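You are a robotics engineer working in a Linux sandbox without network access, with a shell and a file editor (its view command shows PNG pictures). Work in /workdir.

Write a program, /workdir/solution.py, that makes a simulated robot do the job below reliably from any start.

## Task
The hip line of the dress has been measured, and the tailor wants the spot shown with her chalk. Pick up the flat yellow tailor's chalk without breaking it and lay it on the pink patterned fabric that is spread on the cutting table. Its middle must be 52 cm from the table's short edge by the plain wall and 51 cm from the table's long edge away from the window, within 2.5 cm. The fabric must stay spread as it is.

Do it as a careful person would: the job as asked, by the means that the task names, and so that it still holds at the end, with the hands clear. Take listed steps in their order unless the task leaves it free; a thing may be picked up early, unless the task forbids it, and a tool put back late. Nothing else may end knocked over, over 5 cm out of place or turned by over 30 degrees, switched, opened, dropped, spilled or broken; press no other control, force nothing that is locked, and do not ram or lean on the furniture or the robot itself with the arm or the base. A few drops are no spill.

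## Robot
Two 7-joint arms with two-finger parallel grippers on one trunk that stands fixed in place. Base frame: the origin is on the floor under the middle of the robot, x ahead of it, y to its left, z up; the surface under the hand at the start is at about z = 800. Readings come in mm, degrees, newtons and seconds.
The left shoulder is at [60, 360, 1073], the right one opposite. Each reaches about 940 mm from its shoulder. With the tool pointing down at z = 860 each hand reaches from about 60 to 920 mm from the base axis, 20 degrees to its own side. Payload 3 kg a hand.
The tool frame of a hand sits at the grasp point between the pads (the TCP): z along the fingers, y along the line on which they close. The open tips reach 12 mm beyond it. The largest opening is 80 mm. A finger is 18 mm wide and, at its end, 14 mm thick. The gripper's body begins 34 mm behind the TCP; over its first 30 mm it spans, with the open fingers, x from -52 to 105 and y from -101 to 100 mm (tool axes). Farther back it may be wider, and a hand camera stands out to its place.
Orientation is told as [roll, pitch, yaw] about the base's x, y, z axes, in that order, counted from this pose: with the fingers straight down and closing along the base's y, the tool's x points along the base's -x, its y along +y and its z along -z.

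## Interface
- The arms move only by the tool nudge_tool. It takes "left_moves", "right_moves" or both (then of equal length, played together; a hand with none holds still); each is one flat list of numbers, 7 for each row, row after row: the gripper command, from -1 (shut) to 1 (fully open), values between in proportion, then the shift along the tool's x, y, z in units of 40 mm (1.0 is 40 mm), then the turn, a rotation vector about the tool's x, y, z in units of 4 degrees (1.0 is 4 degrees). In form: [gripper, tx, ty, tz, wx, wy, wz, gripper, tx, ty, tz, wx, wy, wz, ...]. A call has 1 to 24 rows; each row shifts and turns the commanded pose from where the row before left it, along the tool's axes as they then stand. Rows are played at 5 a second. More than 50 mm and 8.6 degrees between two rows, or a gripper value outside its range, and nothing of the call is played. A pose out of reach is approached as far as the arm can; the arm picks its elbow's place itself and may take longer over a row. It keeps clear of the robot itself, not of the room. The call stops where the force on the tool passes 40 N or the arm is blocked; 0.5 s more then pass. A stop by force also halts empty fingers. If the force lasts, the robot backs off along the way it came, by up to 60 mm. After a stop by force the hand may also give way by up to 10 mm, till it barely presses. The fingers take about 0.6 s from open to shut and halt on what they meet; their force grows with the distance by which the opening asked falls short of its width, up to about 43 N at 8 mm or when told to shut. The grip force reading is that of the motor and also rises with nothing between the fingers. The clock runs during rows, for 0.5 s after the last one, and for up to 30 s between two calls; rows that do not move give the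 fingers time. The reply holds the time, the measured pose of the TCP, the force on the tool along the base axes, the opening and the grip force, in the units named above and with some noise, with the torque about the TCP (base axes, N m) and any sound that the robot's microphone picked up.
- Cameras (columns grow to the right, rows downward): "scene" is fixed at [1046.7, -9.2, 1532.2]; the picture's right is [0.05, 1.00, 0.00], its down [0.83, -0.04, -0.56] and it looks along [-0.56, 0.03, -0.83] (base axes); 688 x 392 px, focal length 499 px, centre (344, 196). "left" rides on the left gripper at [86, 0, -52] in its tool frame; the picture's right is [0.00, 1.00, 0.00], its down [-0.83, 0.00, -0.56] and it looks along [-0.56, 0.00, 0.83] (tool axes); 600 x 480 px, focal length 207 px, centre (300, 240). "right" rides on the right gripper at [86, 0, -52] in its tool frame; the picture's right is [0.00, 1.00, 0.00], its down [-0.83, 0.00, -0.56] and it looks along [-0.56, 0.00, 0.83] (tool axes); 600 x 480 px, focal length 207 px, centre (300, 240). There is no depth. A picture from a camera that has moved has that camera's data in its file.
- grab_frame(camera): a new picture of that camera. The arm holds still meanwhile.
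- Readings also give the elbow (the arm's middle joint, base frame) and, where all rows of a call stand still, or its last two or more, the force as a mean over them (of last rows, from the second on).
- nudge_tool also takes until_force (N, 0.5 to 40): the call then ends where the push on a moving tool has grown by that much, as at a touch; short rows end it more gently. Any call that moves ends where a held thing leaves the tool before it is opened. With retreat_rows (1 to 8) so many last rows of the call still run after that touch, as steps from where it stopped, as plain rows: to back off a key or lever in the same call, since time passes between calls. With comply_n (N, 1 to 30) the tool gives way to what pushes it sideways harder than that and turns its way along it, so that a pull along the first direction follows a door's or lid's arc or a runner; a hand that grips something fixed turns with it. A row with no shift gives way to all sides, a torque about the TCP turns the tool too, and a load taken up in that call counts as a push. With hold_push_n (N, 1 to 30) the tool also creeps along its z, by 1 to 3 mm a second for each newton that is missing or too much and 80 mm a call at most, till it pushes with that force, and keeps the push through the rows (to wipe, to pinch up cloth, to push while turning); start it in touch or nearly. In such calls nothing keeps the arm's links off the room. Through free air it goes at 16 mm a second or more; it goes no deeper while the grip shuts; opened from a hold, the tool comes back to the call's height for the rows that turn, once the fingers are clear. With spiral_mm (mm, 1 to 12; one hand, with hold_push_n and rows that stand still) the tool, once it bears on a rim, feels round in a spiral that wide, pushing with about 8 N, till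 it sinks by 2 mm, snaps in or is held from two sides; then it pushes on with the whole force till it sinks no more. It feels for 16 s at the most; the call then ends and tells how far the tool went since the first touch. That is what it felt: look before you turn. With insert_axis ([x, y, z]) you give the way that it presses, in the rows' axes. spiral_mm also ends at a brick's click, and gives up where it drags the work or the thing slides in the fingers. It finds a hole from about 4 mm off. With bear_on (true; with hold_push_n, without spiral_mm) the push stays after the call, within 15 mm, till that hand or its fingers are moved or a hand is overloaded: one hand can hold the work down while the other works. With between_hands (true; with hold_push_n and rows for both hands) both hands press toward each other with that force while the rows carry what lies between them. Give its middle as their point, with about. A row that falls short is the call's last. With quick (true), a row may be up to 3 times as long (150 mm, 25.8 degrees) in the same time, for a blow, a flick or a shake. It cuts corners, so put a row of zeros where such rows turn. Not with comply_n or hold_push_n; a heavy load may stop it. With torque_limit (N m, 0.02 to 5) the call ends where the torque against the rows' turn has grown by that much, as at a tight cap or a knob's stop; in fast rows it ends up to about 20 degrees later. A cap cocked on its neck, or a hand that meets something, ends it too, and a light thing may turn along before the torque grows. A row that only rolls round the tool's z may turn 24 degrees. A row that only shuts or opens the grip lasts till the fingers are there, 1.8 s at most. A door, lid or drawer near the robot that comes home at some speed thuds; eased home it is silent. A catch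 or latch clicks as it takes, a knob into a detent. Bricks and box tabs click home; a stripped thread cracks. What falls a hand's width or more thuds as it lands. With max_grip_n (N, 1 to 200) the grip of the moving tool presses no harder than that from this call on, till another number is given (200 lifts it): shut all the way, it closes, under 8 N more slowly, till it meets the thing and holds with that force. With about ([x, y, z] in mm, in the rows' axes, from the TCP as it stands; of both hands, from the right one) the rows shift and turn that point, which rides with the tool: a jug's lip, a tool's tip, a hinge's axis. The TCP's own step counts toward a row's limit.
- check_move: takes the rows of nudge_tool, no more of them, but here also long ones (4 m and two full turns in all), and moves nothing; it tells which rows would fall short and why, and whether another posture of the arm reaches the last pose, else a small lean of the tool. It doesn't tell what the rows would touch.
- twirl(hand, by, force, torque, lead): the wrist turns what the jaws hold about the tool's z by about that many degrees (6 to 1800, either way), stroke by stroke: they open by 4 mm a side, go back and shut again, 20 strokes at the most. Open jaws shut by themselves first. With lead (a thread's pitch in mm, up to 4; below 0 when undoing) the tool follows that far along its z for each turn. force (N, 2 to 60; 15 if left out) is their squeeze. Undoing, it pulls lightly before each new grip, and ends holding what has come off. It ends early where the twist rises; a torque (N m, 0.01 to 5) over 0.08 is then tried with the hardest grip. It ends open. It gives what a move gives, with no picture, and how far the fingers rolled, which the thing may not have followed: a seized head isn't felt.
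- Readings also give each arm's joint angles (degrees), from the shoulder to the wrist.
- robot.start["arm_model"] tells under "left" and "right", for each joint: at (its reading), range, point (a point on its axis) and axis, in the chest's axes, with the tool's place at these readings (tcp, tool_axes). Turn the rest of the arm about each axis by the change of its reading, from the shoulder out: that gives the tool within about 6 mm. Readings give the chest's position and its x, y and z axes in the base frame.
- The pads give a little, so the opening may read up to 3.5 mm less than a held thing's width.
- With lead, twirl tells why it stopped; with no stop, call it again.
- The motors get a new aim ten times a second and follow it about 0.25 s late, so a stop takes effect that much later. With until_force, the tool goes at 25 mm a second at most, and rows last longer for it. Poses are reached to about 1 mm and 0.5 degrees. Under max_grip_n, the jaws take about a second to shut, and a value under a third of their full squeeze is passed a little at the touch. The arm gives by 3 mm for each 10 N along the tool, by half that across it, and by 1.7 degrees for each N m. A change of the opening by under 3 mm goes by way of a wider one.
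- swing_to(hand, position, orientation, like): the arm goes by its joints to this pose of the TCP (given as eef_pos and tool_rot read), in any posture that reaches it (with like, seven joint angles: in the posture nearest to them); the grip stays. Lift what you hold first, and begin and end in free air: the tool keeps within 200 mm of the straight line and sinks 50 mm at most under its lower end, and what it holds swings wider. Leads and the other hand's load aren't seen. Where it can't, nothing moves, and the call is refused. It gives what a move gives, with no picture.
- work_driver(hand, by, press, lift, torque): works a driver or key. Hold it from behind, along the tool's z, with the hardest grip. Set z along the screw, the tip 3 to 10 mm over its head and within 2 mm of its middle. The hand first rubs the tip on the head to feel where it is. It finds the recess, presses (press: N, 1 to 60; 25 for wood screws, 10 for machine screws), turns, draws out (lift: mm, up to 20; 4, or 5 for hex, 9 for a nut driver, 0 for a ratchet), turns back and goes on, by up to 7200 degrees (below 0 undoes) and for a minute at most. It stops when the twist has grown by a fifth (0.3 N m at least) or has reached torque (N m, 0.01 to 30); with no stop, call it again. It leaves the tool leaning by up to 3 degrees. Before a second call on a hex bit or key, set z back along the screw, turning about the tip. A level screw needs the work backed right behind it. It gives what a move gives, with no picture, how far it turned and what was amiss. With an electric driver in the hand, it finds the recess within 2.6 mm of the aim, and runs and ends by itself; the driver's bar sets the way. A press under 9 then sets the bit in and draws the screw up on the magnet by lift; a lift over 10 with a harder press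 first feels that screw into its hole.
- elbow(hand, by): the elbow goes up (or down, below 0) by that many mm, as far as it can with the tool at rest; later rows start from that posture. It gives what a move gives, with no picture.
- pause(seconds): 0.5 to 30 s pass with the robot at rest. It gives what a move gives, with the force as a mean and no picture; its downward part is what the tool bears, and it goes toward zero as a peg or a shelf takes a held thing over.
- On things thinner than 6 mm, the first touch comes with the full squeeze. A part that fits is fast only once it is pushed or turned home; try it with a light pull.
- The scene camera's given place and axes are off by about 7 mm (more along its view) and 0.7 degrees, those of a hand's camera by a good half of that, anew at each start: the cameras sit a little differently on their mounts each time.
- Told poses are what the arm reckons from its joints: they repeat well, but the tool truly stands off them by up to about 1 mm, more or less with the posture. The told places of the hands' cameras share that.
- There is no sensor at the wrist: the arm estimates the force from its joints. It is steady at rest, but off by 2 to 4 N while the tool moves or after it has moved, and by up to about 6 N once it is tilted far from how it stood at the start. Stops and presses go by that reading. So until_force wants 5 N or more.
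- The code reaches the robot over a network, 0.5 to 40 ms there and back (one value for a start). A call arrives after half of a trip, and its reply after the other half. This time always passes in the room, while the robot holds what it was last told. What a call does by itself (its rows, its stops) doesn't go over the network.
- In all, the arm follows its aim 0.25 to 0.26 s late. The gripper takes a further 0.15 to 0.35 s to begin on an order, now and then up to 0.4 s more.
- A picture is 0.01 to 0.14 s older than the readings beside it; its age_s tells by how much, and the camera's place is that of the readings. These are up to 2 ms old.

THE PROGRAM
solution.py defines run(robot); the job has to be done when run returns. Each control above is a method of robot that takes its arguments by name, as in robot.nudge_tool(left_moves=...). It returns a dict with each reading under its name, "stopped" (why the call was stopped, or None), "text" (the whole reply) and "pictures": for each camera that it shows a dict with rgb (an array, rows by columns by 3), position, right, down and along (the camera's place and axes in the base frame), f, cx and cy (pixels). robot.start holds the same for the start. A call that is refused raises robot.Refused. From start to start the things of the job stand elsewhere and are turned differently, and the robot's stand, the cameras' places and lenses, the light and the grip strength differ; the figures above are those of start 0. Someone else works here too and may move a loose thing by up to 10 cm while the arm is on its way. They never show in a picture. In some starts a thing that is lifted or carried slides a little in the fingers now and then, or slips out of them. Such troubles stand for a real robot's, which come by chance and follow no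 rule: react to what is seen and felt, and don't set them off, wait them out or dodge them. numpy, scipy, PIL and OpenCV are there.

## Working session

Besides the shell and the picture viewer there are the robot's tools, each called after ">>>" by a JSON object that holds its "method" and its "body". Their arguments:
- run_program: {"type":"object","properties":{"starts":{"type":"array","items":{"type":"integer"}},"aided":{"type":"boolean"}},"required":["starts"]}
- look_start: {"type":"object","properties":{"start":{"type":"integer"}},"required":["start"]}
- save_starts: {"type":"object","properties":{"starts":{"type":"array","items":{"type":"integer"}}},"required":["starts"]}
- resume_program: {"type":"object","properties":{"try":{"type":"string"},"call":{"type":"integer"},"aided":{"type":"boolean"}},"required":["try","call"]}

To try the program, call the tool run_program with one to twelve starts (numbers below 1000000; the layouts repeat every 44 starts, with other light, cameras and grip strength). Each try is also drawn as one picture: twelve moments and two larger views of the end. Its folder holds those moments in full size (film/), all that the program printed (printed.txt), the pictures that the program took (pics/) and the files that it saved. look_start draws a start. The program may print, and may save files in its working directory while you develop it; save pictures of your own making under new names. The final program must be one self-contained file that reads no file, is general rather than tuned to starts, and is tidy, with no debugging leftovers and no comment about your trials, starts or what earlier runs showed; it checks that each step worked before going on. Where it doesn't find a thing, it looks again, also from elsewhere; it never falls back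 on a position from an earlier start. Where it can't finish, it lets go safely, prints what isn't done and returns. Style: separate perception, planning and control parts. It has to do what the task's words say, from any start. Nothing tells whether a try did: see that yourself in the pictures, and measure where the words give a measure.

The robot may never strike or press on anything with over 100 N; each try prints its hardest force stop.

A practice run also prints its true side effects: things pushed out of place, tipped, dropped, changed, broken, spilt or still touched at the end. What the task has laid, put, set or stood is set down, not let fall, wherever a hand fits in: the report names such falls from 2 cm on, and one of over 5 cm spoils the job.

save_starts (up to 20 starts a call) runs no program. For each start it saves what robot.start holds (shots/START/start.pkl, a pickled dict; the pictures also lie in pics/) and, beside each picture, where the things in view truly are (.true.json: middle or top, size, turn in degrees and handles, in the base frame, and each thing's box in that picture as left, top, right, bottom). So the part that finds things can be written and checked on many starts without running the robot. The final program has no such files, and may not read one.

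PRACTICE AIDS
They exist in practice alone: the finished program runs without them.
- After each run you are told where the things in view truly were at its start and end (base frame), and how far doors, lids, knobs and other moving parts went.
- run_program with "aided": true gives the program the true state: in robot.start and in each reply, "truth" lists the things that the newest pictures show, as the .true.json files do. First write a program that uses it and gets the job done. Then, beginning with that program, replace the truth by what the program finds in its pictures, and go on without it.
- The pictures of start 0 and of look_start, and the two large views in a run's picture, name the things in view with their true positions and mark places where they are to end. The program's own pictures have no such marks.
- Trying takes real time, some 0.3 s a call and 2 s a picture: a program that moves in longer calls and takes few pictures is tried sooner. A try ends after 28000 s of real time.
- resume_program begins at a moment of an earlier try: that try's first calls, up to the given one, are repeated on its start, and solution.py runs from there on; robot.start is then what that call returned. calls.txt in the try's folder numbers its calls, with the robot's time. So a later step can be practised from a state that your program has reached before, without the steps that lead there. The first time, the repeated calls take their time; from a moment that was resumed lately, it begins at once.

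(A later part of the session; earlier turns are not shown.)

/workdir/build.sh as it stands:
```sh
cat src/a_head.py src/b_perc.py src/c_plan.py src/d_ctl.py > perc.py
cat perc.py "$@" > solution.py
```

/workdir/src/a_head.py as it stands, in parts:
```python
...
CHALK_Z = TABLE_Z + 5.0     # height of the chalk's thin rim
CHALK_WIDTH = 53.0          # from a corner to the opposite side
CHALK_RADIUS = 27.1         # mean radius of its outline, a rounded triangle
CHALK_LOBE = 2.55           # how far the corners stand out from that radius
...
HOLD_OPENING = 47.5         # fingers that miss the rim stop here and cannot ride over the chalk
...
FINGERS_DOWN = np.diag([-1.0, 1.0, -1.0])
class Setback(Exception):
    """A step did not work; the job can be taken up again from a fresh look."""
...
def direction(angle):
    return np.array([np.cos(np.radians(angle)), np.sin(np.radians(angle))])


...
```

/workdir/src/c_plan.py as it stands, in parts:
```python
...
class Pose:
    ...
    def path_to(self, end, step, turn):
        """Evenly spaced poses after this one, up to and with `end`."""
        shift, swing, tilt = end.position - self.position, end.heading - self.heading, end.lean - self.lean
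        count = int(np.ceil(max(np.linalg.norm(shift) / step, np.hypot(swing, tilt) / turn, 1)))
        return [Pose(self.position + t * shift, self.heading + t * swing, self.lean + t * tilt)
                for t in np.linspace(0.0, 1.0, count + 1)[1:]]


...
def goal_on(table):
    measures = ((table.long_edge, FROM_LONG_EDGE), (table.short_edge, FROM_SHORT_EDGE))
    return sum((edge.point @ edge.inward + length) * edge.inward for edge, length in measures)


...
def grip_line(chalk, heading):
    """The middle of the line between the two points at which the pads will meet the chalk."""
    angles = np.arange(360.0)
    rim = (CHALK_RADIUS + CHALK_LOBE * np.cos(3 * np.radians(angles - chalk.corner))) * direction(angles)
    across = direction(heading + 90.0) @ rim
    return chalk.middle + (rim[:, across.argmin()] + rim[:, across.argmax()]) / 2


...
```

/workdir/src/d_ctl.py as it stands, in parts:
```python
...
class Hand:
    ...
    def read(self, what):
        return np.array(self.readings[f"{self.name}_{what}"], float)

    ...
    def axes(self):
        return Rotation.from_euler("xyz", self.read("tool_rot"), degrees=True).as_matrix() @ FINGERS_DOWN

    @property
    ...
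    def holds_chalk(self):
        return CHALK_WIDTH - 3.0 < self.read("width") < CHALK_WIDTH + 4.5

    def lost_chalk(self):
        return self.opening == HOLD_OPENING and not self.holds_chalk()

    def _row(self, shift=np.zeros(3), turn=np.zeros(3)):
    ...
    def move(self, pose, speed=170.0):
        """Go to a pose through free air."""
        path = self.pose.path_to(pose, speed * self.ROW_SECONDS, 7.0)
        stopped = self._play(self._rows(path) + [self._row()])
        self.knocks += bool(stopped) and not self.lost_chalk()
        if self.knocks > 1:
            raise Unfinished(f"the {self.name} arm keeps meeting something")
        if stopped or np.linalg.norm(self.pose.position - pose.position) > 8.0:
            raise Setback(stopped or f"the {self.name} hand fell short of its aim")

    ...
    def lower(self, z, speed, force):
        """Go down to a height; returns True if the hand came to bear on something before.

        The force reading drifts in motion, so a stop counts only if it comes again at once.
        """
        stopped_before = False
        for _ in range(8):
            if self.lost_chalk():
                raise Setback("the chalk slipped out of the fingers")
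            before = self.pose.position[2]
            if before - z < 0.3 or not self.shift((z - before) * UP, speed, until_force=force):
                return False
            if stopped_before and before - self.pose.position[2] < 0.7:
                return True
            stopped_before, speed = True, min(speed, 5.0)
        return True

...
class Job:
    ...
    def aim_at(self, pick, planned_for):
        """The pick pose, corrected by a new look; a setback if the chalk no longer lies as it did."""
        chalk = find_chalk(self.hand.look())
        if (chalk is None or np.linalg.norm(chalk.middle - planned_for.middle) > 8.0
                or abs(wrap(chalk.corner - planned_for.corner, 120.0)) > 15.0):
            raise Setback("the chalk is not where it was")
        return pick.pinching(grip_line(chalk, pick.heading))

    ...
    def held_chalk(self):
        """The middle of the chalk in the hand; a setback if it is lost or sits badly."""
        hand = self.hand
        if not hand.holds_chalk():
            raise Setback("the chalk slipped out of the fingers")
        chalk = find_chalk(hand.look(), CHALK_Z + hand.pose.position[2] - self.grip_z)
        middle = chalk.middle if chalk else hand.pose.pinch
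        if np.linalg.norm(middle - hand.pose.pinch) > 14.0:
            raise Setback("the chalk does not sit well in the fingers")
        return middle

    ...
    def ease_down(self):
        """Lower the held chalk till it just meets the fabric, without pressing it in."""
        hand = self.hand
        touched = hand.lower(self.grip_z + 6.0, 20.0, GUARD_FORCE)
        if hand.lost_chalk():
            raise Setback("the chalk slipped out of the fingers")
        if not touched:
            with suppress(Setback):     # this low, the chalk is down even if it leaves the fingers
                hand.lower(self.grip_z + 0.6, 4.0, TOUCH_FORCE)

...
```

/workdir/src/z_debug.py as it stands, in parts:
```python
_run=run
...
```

```bash
cd /workdir && python3 - <<'E'
def sub(f,a,b):
    s=open(f).read(); assert s.count(a)==1,(f,a,s.count(a)); open(f,'w').write(s.replace(a,b))
H='src/a_head.py';P='src/c_plan.py'; C='src/d_ctl.py'
sub(P,'''        shift, swing, tilt = end.position - self.position, end.heading - self.heading, end.lean - self.lean
''','''        shift = end.position - self.position
        swing, tilt = end.heading - self.heading, end.lean - self.lean
''')
sub(P,'''    rim = (CHALK_RADIUS + CHALK_LOBE * np.cos(3 * np.radians(angles - chalk.corner))) * direction(angles)
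''','''    radii = CHALK_RADIUS + CHALK_LOBE * np.cos(3 * np.radians(angles - chalk.corner))
    rim = radii * direction(angles)
''')
sub(C,'''        return Rotation.from_euler("xyz", self.read("tool_rot"), degrees=True).as_matrix() @ FINGERS_DOWN
''','''        turn = Rotation.from_euler("xyz", self.read("tool_rot"), degrees=True)
        return turn.as_matrix() @ FINGERS_DOWN
''')
sub(C,'"""The pick pose, corrected by a new look; a setback if the chalk no longer lies as it did."""','"""The pick pose, corrected by a new look; a setback if the chalk has been moved."""')
sub(C,'''        return CHALK_WIDTH - 3.0 < self.read("width") < CHALK_WIDTH + 4.5

    def lost_chalk(self):
        return self.opening == HOLD_OPENING and not self.holds_chalk()
''','''        return -3.0 < self.read("width") - CHALK_WIDTH < 4.5 and self.read("grip_force") > 1.5

    def check_hold(self):
        if self.opening == HOLD_OPENING and not self.holds_chalk():
            raise Setback("the chalk slipped out of the fingers")
''')
sub(C,'''        self.knocks += bool(stopped) and not self.lost_chalk()
''','''        self.check_hold()
        self.knocks += bool(stopped)
''')
sub(C,'''            if self.lost_chalk():
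                raise Setback("the chalk slipped out of the fingers")
''','''            self.check_hold()
''')
sub(C,'''        if not hand.holds_chalk():
            raise Setback("the chalk slipped out of the fingers")
''','''        hand.check_hold()
''')
sub(C,'''        if hand.lost_chalk():
            raise Setback("the chalk slipped out of the fingers")
''','''        hand.check_hold()
''')
E
grep -n lost_chalk src/*.py
cat > x_fall.py <<'E'

def EXTRA(robot):
    # force the fallbacks: all three survey places, then the blind search, then a wrong first place
    global find_table,find_chalk
    ft,fc=find_table,find_chalk; n=[0]
    find_table=lambda v: (print('table',len(v),ft(v) and goal_on(ft(v)).round(1)),ft(v) if len(v)>8 else None)[1]
    def blind(v,z=CHALK_Z):
        n[0]+=1
        return None if n[0]<=12+11 else fc(v,z)
    find_chalk=blind
    _run(robot)
E
sh build.sh src/z_debug.py x_fall.py; python3 -c "import solution"
```

```text
(no output)
```

>>> {"method": "run_program", "body": {"starts": [17,16,2], "aided": true}}

```text
start 17: the program ran to its end; ended at 51 s after 43 calls; force stops 0; side effects: none; picture: runs/016_start17/film.png
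truly, at the start (base frame, mm): yellow tailor chalk middle [665.0, -182.0, 805.0], turned 54.0 degrees; cutting table top [785.0, 218.0, 800.0], turned -90.0 degrees; pattern weight middle [630.0, -330.0, 821.0], turned -90.0 degrees; green tape measure middle [506.0, -260.0, 802.0], its own corners [[467.0, -197.0, 800.0], [521.0, -168.0, 800.0], [503.0, -173.0, 800.0], [449.0, -203.0, 800.0]], 97% lying open; pattern weight middle [650.0, -415.0, 820.0], turned -90.0 degrees; pattern weight middle [760.0, -400.0, 820.0], turned -90.0 degrees; pink wax print fabric middle [859.0, 91.0, 801.0], its own corners [[1137.0, -466.0, 800.0], [1137.0, 647.0, 800.0], [1135.0, 647.0, 801.0], [1135.0, -466.0, 801.0]], 50% lying open
truly, at the end (base frame, mm): yellow tailor chalk middle [665.0, -182.0, 805.0], turned 54.0 degrees; cutting table top [785.0, 218.0, 800.0], turned -90.0 degrees; pink wax print fabric middle [859.0, 91.0, 801.0], its own corners [[1137.0, -466.0, 800.0], [1137.0, 647.0, 800.0], [1135.0, 647.0, 801.0], [1135.0, -466.0, 801.0]], 50% lying open; curved ruler middle [727.0, 776.0, 801.0], turned -97.0 degrees
table 4 [692.9  48.8]
table 8 [692.2  49.8]
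table 12 [692.6  49.5]
The spot is at x = 693, y = 50 mm.
Not done: the chalk has not been laid on its spot (the chalk is nowhere to be seen).
DBG min elbow y -353.1

start 16: the program ran to its end; ended at 148 s after 109 calls; force stops 0; side effects: none; picture: runs/016_start16/film.png
truly, at the start (base frame, mm): yellow tailor chalk middle [784.0, -119.0, 805.0], turned -35.0 degrees; cutting table top [935.0, 218.0, 800.0], turned -90.0 degrees; green tape measure middle [656.0, -260.0, 802.0], its own corners [[617.0, -197.0, 800.0], [671.0, -169.0, 800.0], [653.0, -173.0, 800.0], [599.0, -204.0, 800.0]], 97% lying open; pattern weight middle [780.0, -330.0, 821.0], turned -90.0 degrees; pattern weight middle [800.0, -415.0, 820.0], turned -90.0 degrees
truly, at the end (base frame, mm): yellow tailor chalk middle [840.0, 49.0, 805.0], turned 7.0 degrees; cutting table top [935.0, 218.0, 800.0], turned -90.0 degrees; green tape measure middle [656.0, -260.0, 802.0], its own corners [[617.0, -197.0, 800.0], [671.0, -169.0, 800.0], [653.0, -173.0, 800.0], [599.0, -204.0, 800.0]], 97% lying open; pink wax print fabric middle [1009.0, 90.0, 801.0], its own corners [[1287.0, -466.0, 800.0], [1287.0, 647.0, 800.0], [1285.0, 647.0, 801.0], [1285.0, -466.0, 801.0]], 50% lying open; pattern weight middle [780.0, -330.0, 821.0], turned -90.0 degrees; pattern weight middle [800.0, -415.0, 820.0], turned -90.0 degrees; pattern weight middle [910.0, -400.0, 820.0], turned -90.0 degrees
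table 4 [839.4  48.9]
table 8 [839.1  48. ]
table 12 [839.   48.3]
The spot is at x = 839, y = 48 mm.
The chalk lies on the fabric, 2 mm from the measured spot.
DBG min elbow y -353.9

start 2: the program ran to its end; ended at 90 s after 71 calls; force stops 0; side effects: none; picture: runs/016_start2/film.png
truly, at the start (base frame, mm): yellow tailor chalk middle [894.0, -139.0, 805.0], turned -6.0 degrees; cutting table top [835.0, 168.0, 800.0], turned -90.0 degrees; green tape measure middle [556.0, -310.0, 802.0], its own corners [[517.0, -247.0, 800.0], [571.0, -219.0, 800.0], [553.0, -223.0, 800.0], [499.0, -254.0, 800.0]], 97% lying open; pattern weight middle [680.0, -380.0, 821.0], turned -90.0 degrees; pattern weight middle [700.0, -465.0, 820.0], turned -90.0 degrees; pattern weight middle [810.0, -450.0, 820.0], turned -90.0 degrees; pink wax print fabric middle [909.0, 40.0, 801.0], its own corners [[1187.0, -516.0, 800.0], [1187.0, 597.0, 800.0], [1185.0, 597.0, 801.0], [1185.0, -516.0, 801.0]], 50% lying open
truly, at the end (base frame, mm): yellow tailor chalk middle [742.0, -1.0, 805.0], turned -1.0 degrees; cutting table top [835.0, 168.0, 800.0], turned -90.0 degrees; pink wax print fabric middle [909.0, 40.0, 801.0], its own corners [[1187.0, -516.0, 800.0], [1187.0, 597.0, 800.0], [1185.0, 597.0, 801.0], [1185.0, -516.0, 801.0]], 50% lying open; green tape measure middle [556.0, -310.0, 802.0], its own corners [[517.0, -247.0, 800.0], [571.0, -219.0, 800.0], [553.0, -223.0, 800.0], [499.0, -254.0, 800.0]], 97% lying open; pattern weight middle [680.0, -380.0, 821.0], turned -90.0 degrees; curved ruler middle [777.0, 726.0, 801.0], turned -97.0 degrees; pattern weight middle [700.0, -465.0, 820.0], turned -90.0 degrees; pattern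 weight middle [810.0, -450.0, 820.0], turned -90.0 degrees
table 4 [739.1  -2.3]
table 8 [738.5  -2.8]
table 12 [738.6  -1.7]
The spot is at x = 739, y = -2 mm.
The chalk lies on the fabric, 1 mm from the measured spot.
DBG min elbow y -353.9
```

```bash
cd /workdir && sh build.sh && python3 -c "import solution" && grep -n -i -E "pickle|open\(|truth|DBG|EXTRA" solution.py; awk 'length>100{print FNR}' solution.py; python3 -m pyflakes solution.py 2>&1 | head; wc -l solution.py; md5sum solution.py
```

```text
python3.13: No module named pyflakes
922 solution.py
0dbeebd9965490d0115ec01723c93539  solution.py
```

>>> {"method": "run_program", "body": {"starts": [20,21,22,23,24,25,26,27,28,29,30,31]}}

```text
start 20: the program ran to its end; ended at 76 s after 58 calls; force stops 0; side effects: none; picture: runs/017_start20/film.png
truly, at the start (base frame, mm): yellow tailor chalk middle [744.0, -90.0, 806.0], turned 67.0 degrees; cutting table top [885.0, 168.0, 800.0], turned -90.0 degrees; green tape measure middle [606.0, -310.0, 802.0], its own corners [[567.0, -247.0, 800.0], [621.0, -219.0, 800.0], [603.0, -223.0, 800.0], [549.0, -254.0, 800.0]], 97% lying open; pattern weight middle [730.0, -380.0, 821.0], turned -90.0 degrees; pattern weight middle [750.0, -465.0, 820.0], turned -90.0 degrees; pattern weight middle [860.0, -450.0, 820.0], turned -90.0 degrees
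truly, at the end (base frame, mm): yellow tailor chalk middle [790.0, 1.0, 805.0], turned 117.0 degrees; cutting table top [885.0, 168.0, 800.0], turned -90.0 degrees; pink wax print fabric middle [959.0, 40.0, 801.0], its own corners [[1237.0, -516.0, 800.0], [1237.0, 597.0, 800.0], [1235.0, 597.0, 801.0], [1235.0, -516.0, 801.0]], 50% lying open; green tape measure middle [606.0, -310.0, 802.0], its own corners [[567.0, -247.0, 800.0], [621.0, -219.0, 800.0], [603.0, -223.0, 800.0], [549.0, -254.0, 800.0]], 97% lying open; pattern weight middle [730.0, -380.0, 821.0], turned -90.0 degrees; curved ruler middle [827.0, 726.0, 801.0], turned -97.0 degrees; pattern weight middle [750.0, -465.0, 820.0], turned -90.0 degrees
The spot is at x = 790, y = -2 mm.
Looking again: the chalk slipped out of the fingers
The chalk lies on the fabric, 1 mm from the measured spot.

start 21: the program ran to its end; ended at 51 s after 37 calls; force stops 0; side effects: none; picture: runs/017_start21/film.png
truly, at the start (base frame, mm): yellow tailor chalk middle [787.0, -229.0, 805.0], turned -15.0 degrees; cutting table top [785.0, 218.0, 800.0], turned -90.0 degrees; green tape measure middle [506.0, -260.0, 802.0], its own corners [[467.0, -197.0, 800.0], [521.0, -169.0, 800.0], [503.0, -173.0, 800.0], [449.0, -204.0, 800.0]], 97% lying open; pattern weight middle [630.0, -330.0, 821.0], turned -90.0 degrees; pattern weight middle [650.0, -415.0, 820.0], turned -90.0 degrees; pattern weight middle [760.0, -400.0, 820.0], turned -90.0 degrees; pink wax print fabric middle [859.0, 90.0, 801.0], its own corners [[1137.0, -466.0, 800.0], [1137.0, 647.0, 800.0], [1135.0, 647.0, 801.0], [1135.0, -466.0, 801.0]], 50% lying open
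truly, at the end (base frame, mm): yellow tailor chalk middle [693.0, 49.0, 805.0], turned 3.0 degrees; cutting table top [785.0, 218.0, 800.0], turned -90.0 degrees; pink wax print fabric middle [859.0, 90.0, 801.0], its own corners [[1137.0, -466.0, 800.0], [1137.0, 647.0, 800.0], [1135.0, 647.0, 801.0], [1135.0, -466.0, 801.0]], 50% lying open; green tape measure middle [506.0, -260.0, 802.0], its own corners [[467.0, -197.0, 800.0], [521.0, -169.0, 800.0], [503.0, -173.0, 800.0], [449.0, -204.0, 800.0]], 97% lying open; pattern weight middle [630.0, -330.0, 821.0], turned -90.0 degrees; curved ruler middle [727.0, 776.0, 801.0], turned -97.0 degrees; pattern weight middle [650.0, -415.0, 820.0], turned -90.0 degrees; pattern weight middle [760.0, -400.0, 820.0], turned -90.0 degrees
The spot is at x = 690, y = 48 mm.
The chalk lies on the fabric, 1 mm from the measured spot.

start 22: the program ran to its end; ended at 50 s after 37 calls; force stops 0; side effects: none; picture: runs/017_start22/film.png
truly, at the start (base frame, mm): yellow tailor chalk middle [772.0, -104.0, 806.0], turned -64.0 degrees; cutting table top [885.0, 168.0, 800.0], turned -90.0 degrees; green tape measure middle [606.0, -310.0, 802.0], its own corners [[567.0, -247.0, 800.0], [621.0, -218.0, 800.0], [603.0, -223.0, 800.0], [549.0, -253.0, 800.0]], 97% lying open; pattern weight middle [730.0, -380.0, 821.0], turned -90.0 degrees; pattern weight middle [750.0, -465.0, 820.0], turned -90.0 degrees; pattern weight middle [860.0, -450.0, 820.0], turned -90.0 degrees
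truly, at the end (base frame, mm): yellow tailor chalk middle [792.0, -5.0, 805.0], turned -63.0 degrees; cutting table top [885.0, 168.0, 800.0], turned -90.0 degrees; pink wax print fabric middle [959.0, 40.0, 801.0], its own corners [[1237.0, -516.0, 800.0], [1237.0, 597.0, 800.0], [1235.0, 597.0, 801.0], [1235.0, -516.0, 801.0]], 50% lying open; green tape measure middle [606.0, -310.0, 802.0], its own corners [[567.0, -247.0, 800.0], [621.0, -218.0, 800.0], [603.0, -223.0, 800.0], [549.0, -253.0, 800.0]], 97% lying open; pattern weight middle [730.0, -380.0, 821.0], turned -90.0 degrees; curved ruler middle [827.0, 726.0, 801.0], turned -97.0 degrees; pattern weight middle [750.0, -465.0, 820.0], turned -90.0 degrees
The spot is at x = 789, y = -3 mm.
The chalk lies on the fabric, 2 mm from the measured spot.

start 23: the program ran to its end; ended at 51 s after 37 calls; force stops 0; side effects: none; picture: runs/017_start23/film.png
truly, at the start (base frame, mm): yellow tailor chalk middle [655.0, -240.0, 805.0], turned -77.0 degrees; cutting table top [835.0, 218.0, 800.0], turned -90.0 degrees; green tape measure middle [556.0, -260.0, 802.0], its own corners [[517.0, -197.0, 800.0], [571.0, -168.0, 800.0], [553.0, -173.0, 800.0], [499.0, -203.0, 800.0]], 97% lying open; pattern weight middle [680.0, -330.0, 821.0], turned -90.0 degrees; pattern weight middle [700.0, -415.0, 820.0], turned -90.0 degrees; pattern weight middle [810.0, -400.0, 820.0], turned -90.0 degrees; pink wax print fabric middle [909.0, 91.0, 801.0], its own corners [[1187.0, -466.0, 800.0], [1187.0, 647.0, 800.0], [1185.0, 647.0, 801.0], [1185.0, -466.0, 801.0]], 50% lying open
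truly, at the end (base frame, mm): yellow tailor chalk middle [742.0, 47.0, 805.0], turned -57.0 degrees; cutting table top [835.0, 218.0, 800.0], turned -90.0 degrees; pink wax print fabric middle [909.0, 90.0, 801.0], its own corners [[1187.0, -466.0, 800.0], [1187.0, 647.0, 800.0], [1185.0, 647.0, 801.0], [1185.0, -466.0, 801.0]], 50% lying open; green tape measure middle [556.0, -260.0, 802.0], its own corners [[517.0, -197.0, 800.0], [571.0, -168.0, 800.0], [553.0, -173.0, 800.0], [499.0, -203.0, 800.0]], 97% lying open; pattern weight middle [680.0, -330.0, 821.0], turned -90.0 degrees; curved ruler middle [777.0, 776.0, 801.0], turned -97.0 degrees; pattern weight middle [700.0, -415.0, 820.0], turned -90.0 degrees; pattern weight middle [810.0, -400.0, 820.0], turned -90.0 degrees
The spot is at x = 740, y = 49 mm.
The chalk lies on the fabric, 2 mm from the measured spot.

start 24: the program ran to its end; ended at 49 s after 37 calls; force stops 0; side effects: none; picture: runs/017_start24/film.png
truly, at the start (base frame, mm): yellow tailor chalk middle [661.0, -76.0, 805.0], turned 156.0 degrees; cutting table top [835.0, 218.0, 800.0], turned -90.0 degrees; green tape measure middle [556.0, -260.0, 802.0], its own corners [[517.0, -197.0, 800.0], [571.0, -169.0, 800.0], [553.0, -173.0, 800.0], [499.0, -204.0, 800.0]], 97% lying open; pattern weight middle [680.0, -330.0, 821.0], turned -90.0 degrees; pink wax print fabric middle [909.0, 90.0, 801.0], its own corners [[1187.0, -466.0, 800.0], [1187.0, 647.0, 800.0], [1185.0, 647.0, 801.0], [1185.0, -466.0, 801.0]], 50% lying open; pattern weight middle [700.0, -415.0, 820.0], turned -90.0 degrees
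truly, at the end (base frame, mm): yellow tailor chalk middle [739.0, 47.0, 805.0], turned -179.0 degrees; cutting table top [835.0, 218.0, 800.0], turned -90.0 degrees; pink wax print fabric middle [909.0, 90.0, 801.0], its own corners [[1187.0, -466.0, 800.0], [1187.0, 647.0, 800.0], [1185.0, 647.0, 801.0], [1185.0, -466.0, 801.0]], 50% lying open; green tape measure middle [556.0, -260.0, 802.0], its own corners [[517.0, -197.0, 800.0], [571.0, -169.0, 800.0], [553.0, -173.0, 800.0], [499.0, -204.0, 800.0]], 97% lying open; pattern weight middle [680.0, -330.0, 821.0], turned -90.0 degrees; curved ruler middle [777.0, 776.0, 801.0], turned -97.0 degrees; pattern weight middle [700.0, -415.0, 820.0], turned -90.0 degrees
The spot is at x = 743, y = 47 mm.
The chalk lies on the fabric, 2 mm from the measured spot.

start 25: the program ran to its end; ended at 52 s after 37 calls; force stops 0; side effects: none; picture: runs/017_start25/film.png
truly, at the start (base frame, mm): yellow tailor chalk middle [835.0, -211.0, 805.0], turned 90.0 degrees; cutting table top [885.0, 218.0, 800.0], turned -90.0 degrees; green tape measure middle [606.0, -260.0, 802.0], its own corners [[567.0, -197.0, 800.0], [621.0, -169.0, 800.0], [603.0, -173.0, 800.0], [549.0, -204.0, 800.0]], 97% lying open; pattern weight middle [730.0, -330.0, 821.0], turned -90.0 degrees; pattern weight middle [750.0, -415.0, 820.0], turned -90.0 degrees; pink wax print fabric middle [959.0, 90.0, 801.0], its own corners [[1237.0, -466.0, 800.0], [1237.0, 647.0, 800.0], [1235.0, 647.0, 801.0], [1235.0, -466.0, 801.0]], 50% lying open; pattern weight middle [860.0, -400.0, 820.0], turned -90.0 degrees
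truly, at the end (base frame, mm): yellow tailor chalk middle [789.0, 50.0, 805.0], turned 120.0 degrees; cutting table top [885.0, 218.0, 800.0], turned -90.0 degrees; pink wax print fabric middle [959.0, 90.0, 801.0], its own corners [[1237.0, -466.0, 800.0], [1237.0, 647.0, 800.0], [1235.0, 647.0, 801.0], [1235.0, -466.0, 801.0]], 50% lying open; green tape measure middle [606.0, -260.0, 802.0], its own corners [[567.0, -197.0, 800.0], [621.0, -169.0, 800.0], [603.0, -173.0, 800.0], [549.0, -204.0, 800.0]], 97% lying open; pattern weight middle [730.0, -330.0, 821.0], turned -90.0 degrees; pattern weight middle [750.0, -415.0, 820.0], turned -90.0 degrees; pattern weight middle [860.0, -400.0, 820.0], turned -90.0 degrees
The spot is at x = 790, y = 48 mm.
The chalk lies on the fabric, 1 mm from the measured spot.

start 26: the program ran to its end; ended at 49 s after 37 calls; force stops 0; side effects: none; picture: runs/017_start26/film.png
truly, at the start (base frame, mm): yellow tailor chalk middle [672.0, -130.0, 805.0], turned -122.0 degrees; cutting table top [835.0, 168.0, 800.0], turned -90.0 degrees; green tape measure middle [556.0, -310.0, 802.0], its own corners [[517.0, -247.0, 800.0], [571.0, -218.0, 800.0], [553.0, -223.0, 800.0], [499.0, -253.0, 800.0]], 97% lying open; pattern weight middle [680.0, -380.0, 821.0], turned -90.0 degrees; pattern weight middle [700.0, -465.0, 820.0], turned -90.0 degrees; pattern weight middle [810.0, -450.0, 820.0], turned -90.0 degrees; pink wax print fabric middle [909.0, 41.0, 801.0], its own corners [[1187.0, -516.0, 800.0], [1187.0, 597.0, 800.0], [1185.0, 597.0, 801.0], [1185.0, -516.0, 801.0]], 50% lying open
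truly, at the end (base frame, mm): yellow tailor chalk middle [740.0, -3.0, 805.0], turned -121.0 degrees; cutting table top [835.0, 168.0, 800.0], turned -90.0 degrees; pink wax print fabric middle [909.0, 41.0, 801.0], its own corners [[1187.0, -516.0, 800.0], [1187.0, 597.0, 800.0], [1185.0, 597.0, 801.0], [1185.0, -516.0, 801.0]], 50% lying open; green tape measure middle [556.0, -310.0, 802.0], its own corners [[517.0, -247.0, 800.0], [571.0, -218.0, 800.0], [553.0, -223.0, 800.0], [499.0, -253.0, 800.0]], 97% lying open; pattern weight middle [680.0, -380.0, 821.0], turned -90.0 degrees; curved ruler middle [777.0, 726.0, 801.0], turned -97.0 degrees; clothes brush middle [340.0, 755.0, 816.0], turned -78.0 degrees
The spot is at x = 741, y = -1 mm.
The chalk lies on the fabric, 1 mm from the measured spot.

start 27: the program ran to its end; ended at 53 s after 37 calls; force stops 0; side effects: none; picture: runs/017_start27/film.png
truly, at the start (base frame, mm): yellow tailor chalk middle [745.0, -211.0, 805.0], turned -45.0 degrees; cutting table top [835.0, 218.0, 800.0], turned -90.0 degrees; green tape measure middle [556.0, -260.0, 802.0], its own corners [[517.0, -197.0, 800.0], [571.0, -169.0, 800.0], [553.0, -173.0, 800.0], [499.0, -204.0, 800.0]], 97% lying open; pattern weight middle [680.0, -330.0, 821.0], turned -90.0 degrees; pattern weight middle [700.0, -415.0, 820.0], turned -90.0 degrees; pattern weight middle [810.0, -400.0, 820.0], turned -90.0 degrees
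truly, at the end (base frame, mm): yellow tailor chalk middle [745.0, 48.0, 805.0], turned 2.0 degrees; cutting table top [835.0, 218.0, 800.0], turned -90.0 degrees; pink wax print fabric middle [909.0, 90.0, 801.0], its own corners [[1187.0, -466.0, 800.0], [1187.0, 647.0, 800.0], [1185.0, 647.0, 801.0], [1185.0, -466.0, 801.0]], 50% lying open; green tape measure middle [556.0, -260.0, 802.0], its own corners [[517.0, -197.0, 800.0], [571.0, -169.0, 800.0], [553.0, -173.0, 800.0], [499.0, -204.0, 800.0]], 97% lying open; pattern weight middle [680.0, -330.0, 821.0], turned -90.0 degrees; curved ruler middle [777.0, 776.0, 801.0], turned -97.0 degrees; pattern weight middle [700.0, -415.0, 820.0], turned -90.0 degrees; pattern weight middle [810.0, -400.0, 820.0], turned -90.0 degrees
The spot is at x = 740, y = 48 mm.
The chalk lies on the fabric, 2 mm from the measured spot.

start 28: the program ran to its end; ended at 52 s after 37 calls; force stops 0; side effects: none; picture: runs/017_start28/film.png
truly, at the start (base frame, mm): yellow tailor chalk middle [877.0, -196.0, 806.0], turned 119.0 degrees; cutting table top [835.0, 218.0, 800.0], turned -90.0 degrees; green tape measure middle [556.0, -260.0, 802.0], its own corners [[517.0, -197.0, 800.0], [571.0, -169.0, 800.0], [553.0, -173.0, 800.0], [499.0, -204.0, 800.0]], 97% lying open; pattern weight middle [680.0, -330.0, 821.0], turned -90.0 degrees; pattern weight middle [700.0, -415.0, 820.0], turned -90.0 degrees; pink wax print fabric middle [909.0, 90.0, 801.0], its own corners [[1187.0, -466.0, 800.0], [1187.0, 647.0, 800.0], [1185.0, 647.0, 801.0], [1185.0, -466.0, 801.0]], 50% lying open; pattern weight middle [810.0, -400.0, 820.0], turned -90.0 degrees
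truly, at the end (base frame, mm): yellow tailor chalk middle [736.0, 49.0, 805.0], turned -179.0 degrees; cutting table top [835.0, 218.0, 800.0], turned -90.0 degrees; pink wax print fabric middle [909.0, 90.0, 801.0], its own corners [[1187.0, -466.0, 800.0], [1187.0, 647.0, 800.0], [1185.0, 647.0, 801.0], [1185.0, -466.0, 801.0]], 50% lying open; green tape measure middle [556.0, -260.0, 802.0], its own corners [[517.0, -197.0, 800.0], [571.0, -169.0, 800.0], [553.0, -173.0, 800.0], [499.0, -204.0, 800.0]], 97% lying open; pattern weight middle [680.0, -330.0, 821.0], turned -90.0 degrees; curved ruler middle [777.0, 776.0, 801.0], turned -97.0 degrees; pattern weight middle [700.0, -415.0, 820.0], turned -90.0 degrees; pattern weight middle [810.0, -400.0, 820.0], turned -90.0 degrees
The spot is at x = 738, y = 48 mm.
The chalk lies on the fabric, 1 mm from the measured spot.

start 29: the program ran to its end; ended at 56 s after 38 calls; force stops 0; side effects: none; picture: runs/017_start29/film.png
truly, at the start (base frame, mm): yellow tailor chalk middle [896.0, -262.0, 805.0], turned -80.0 degrees; cutting table top [885.0, 218.0, 800.0], turned -90.0 degrees; green tape measure middle [606.0, -260.0, 802.0], its own corners [[567.0, -197.0, 800.0], [621.0, -169.0, 800.0], [603.0, -173.0, 800.0], [549.0, -204.0, 800.0]], 97% lying open; pattern weight middle [730.0, -330.0, 821.0], turned -90.0 degrees; pattern weight middle [750.0, -415.0, 820.0], turned -90.0 degrees; pattern weight middle [860.0, -400.0, 820.0], turned -90.0 degrees
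truly, at the end (base frame, mm): yellow tailor chalk middle [793.0, 48.0, 805.0], turned -61.0 degrees; cutting table top [885.0, 218.0, 800.0], turned -90.0 degrees; pink wax print fabric middle [959.0, 90.0, 801.0], its own corners [[1237.0, -466.0, 800.0], [1237.0, 646.0, 800.0], [1234.0, 646.0, 801.0], [1234.0, -466.0, 801.0]], 50% lying open; green tape measure middle [606.0, -260.0, 802.0], its own corners [[567.0, -197.0, 800.0], [621.0, -169.0, 800.0], [603.0, -173.0, 800.0], [549.0, -204.0, 800.0]], 97% lying open; pattern weight middle [730.0, -330.0, 821.0], turned -90.0 degrees; pattern weight middle [750.0, -415.0, 820.0], turned -90.0 degrees; pattern weight middle [860.0, -400.0, 820.0], turned -90.0 degrees
truly, parts that move: light switch turns from -6 (shut) to 6 (open) degrees: 6 at the start, 6 to 6 on the way, 6 at the end
The spot is at x = 791, y = 50 mm.
The chalk lies on the fabric, 2 mm from the measured spot.

start 30: the program ran to its end; ended at 108 s after 75 calls; force stops 0; side effects: none; picture: runs/017_start30/film.png
truly, at the start (base frame, mm): yellow tailor chalk middle [768.0, -160.0, 805.0], turned -171.0 degrees; cutting table top [935.0, 218.0, 800.0], turned -90.0 degrees; green tape measure middle [656.0, -260.0, 802.0], its own corners [[617.0, -197.0, 800.0], [671.0, -169.0, 800.0], [653.0, -173.0, 800.0], [599.0, -204.0, 800.0]], 97% lying open; pattern weight middle [780.0, -330.0, 821.0], turned -90.0 degrees; pattern weight middle [800.0, -415.0, 820.0], turned -90.0 degrees
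truly, at the end (base frame, mm): yellow tailor chalk middle [837.0, 48.0, 805.0], turned -114.0 degrees; cutting table top [935.0, 218.0, 800.0], turned -90.0 degrees; green tape measure middle [656.0, -260.0, 802.0], its own corners [[617.0, -197.0, 800.0], [671.0, -169.0, 800.0], [653.0, -173.0, 800.0], [599.0, -204.0, 800.0]], 97% lying open; pink wax print fabric middle [1009.0, 90.0, 801.0], its own corners [[1287.0, -466.0, 800.0], [1287.0, 647.0, 800.0], [1285.0, 647.0, 801.0], [1285.0, -466.0, 801.0]], 50% lying open; pattern weight middle [780.0, -330.0, 821.0], turned -90.0 degrees; pattern weight middle [800.0, -415.0, 820.0], turned -90.0 degrees; pattern weight middle [910.0, -400.0, 820.0], turned -90.0 degrees
The spot is at x = 839, y = 50 mm.
The chalk lies on the fabric, 2 mm from the measured spot.

start 31: the program ran to its end; ended at 77 s after 55 calls; force stops 0; side effects: none; picture: runs/017_start31/film.png
truly, at the start (base frame, mm): yellow tailor chalk middle [700.0, -251.0, 805.0], turned -104.0 degrees; cutting table top [885.0, 218.0, 800.0], turned -90.0 degrees; green tape measure middle [606.0, -260.0, 802.0], its own corners [[567.0, -197.0, 800.0], [621.0, -169.0, 800.0], [603.0, -173.0, 800.0], [549.0, -204.0, 800.0]], 97% lying open; pattern weight middle [730.0, -330.0, 821.0], turned -90.0 degrees; pattern weight middle [750.0, -415.0, 820.0], turned -90.0 degrees
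truly, at the end (base frame, mm): yellow tailor chalk middle [790.0, 46.0, 805.0], turned -61.0 degrees; cutting table top [885.0, 218.0, 800.0], turned -90.0 degrees; pink wax print fabric middle [959.0, 90.0, 801.0], its own corners [[1237.0, -466.0, 800.0], [1237.0, 647.0, 800.0], [1235.0, 647.0, 801.0], [1235.0, -466.0, 801.0]], 50% lying open; green tape measure middle [606.0, -260.0, 802.0], its own corners [[567.0, -197.0, 800.0], [621.0, -169.0, 800.0], [603.0, -173.0, 800.0], [549.0, -204.0, 800.0]], 97% lying open; pattern weight middle [730.0, -330.0, 821.0], turned -90.0 degrees; pattern weight middle [750.0, -415.0, 820.0], turned -90.0 degrees; pattern weight middle [860.0, -400.0, 820.0], turned -90.0 degrees
The spot is at x = 788, y = 48 mm.
Looking again: the chalk slipped out of the fingers
The chalk lies on the fabric, 2 mm from the measured spot.
```

```bash
cd /workdir && md5sum solution.py && wc -l solution.py && ls runs | tail -15
```

```text
0dbeebd9965490d0115ec01723c93539  solution.py
922 solution.py
016_start16
016_start17
016_start2
017_start20
017_start21
017_start22
017_start23
017_start24
017_start25
017_start26
017_start27
017_start28
017_start29
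017_start30
017_start31
```

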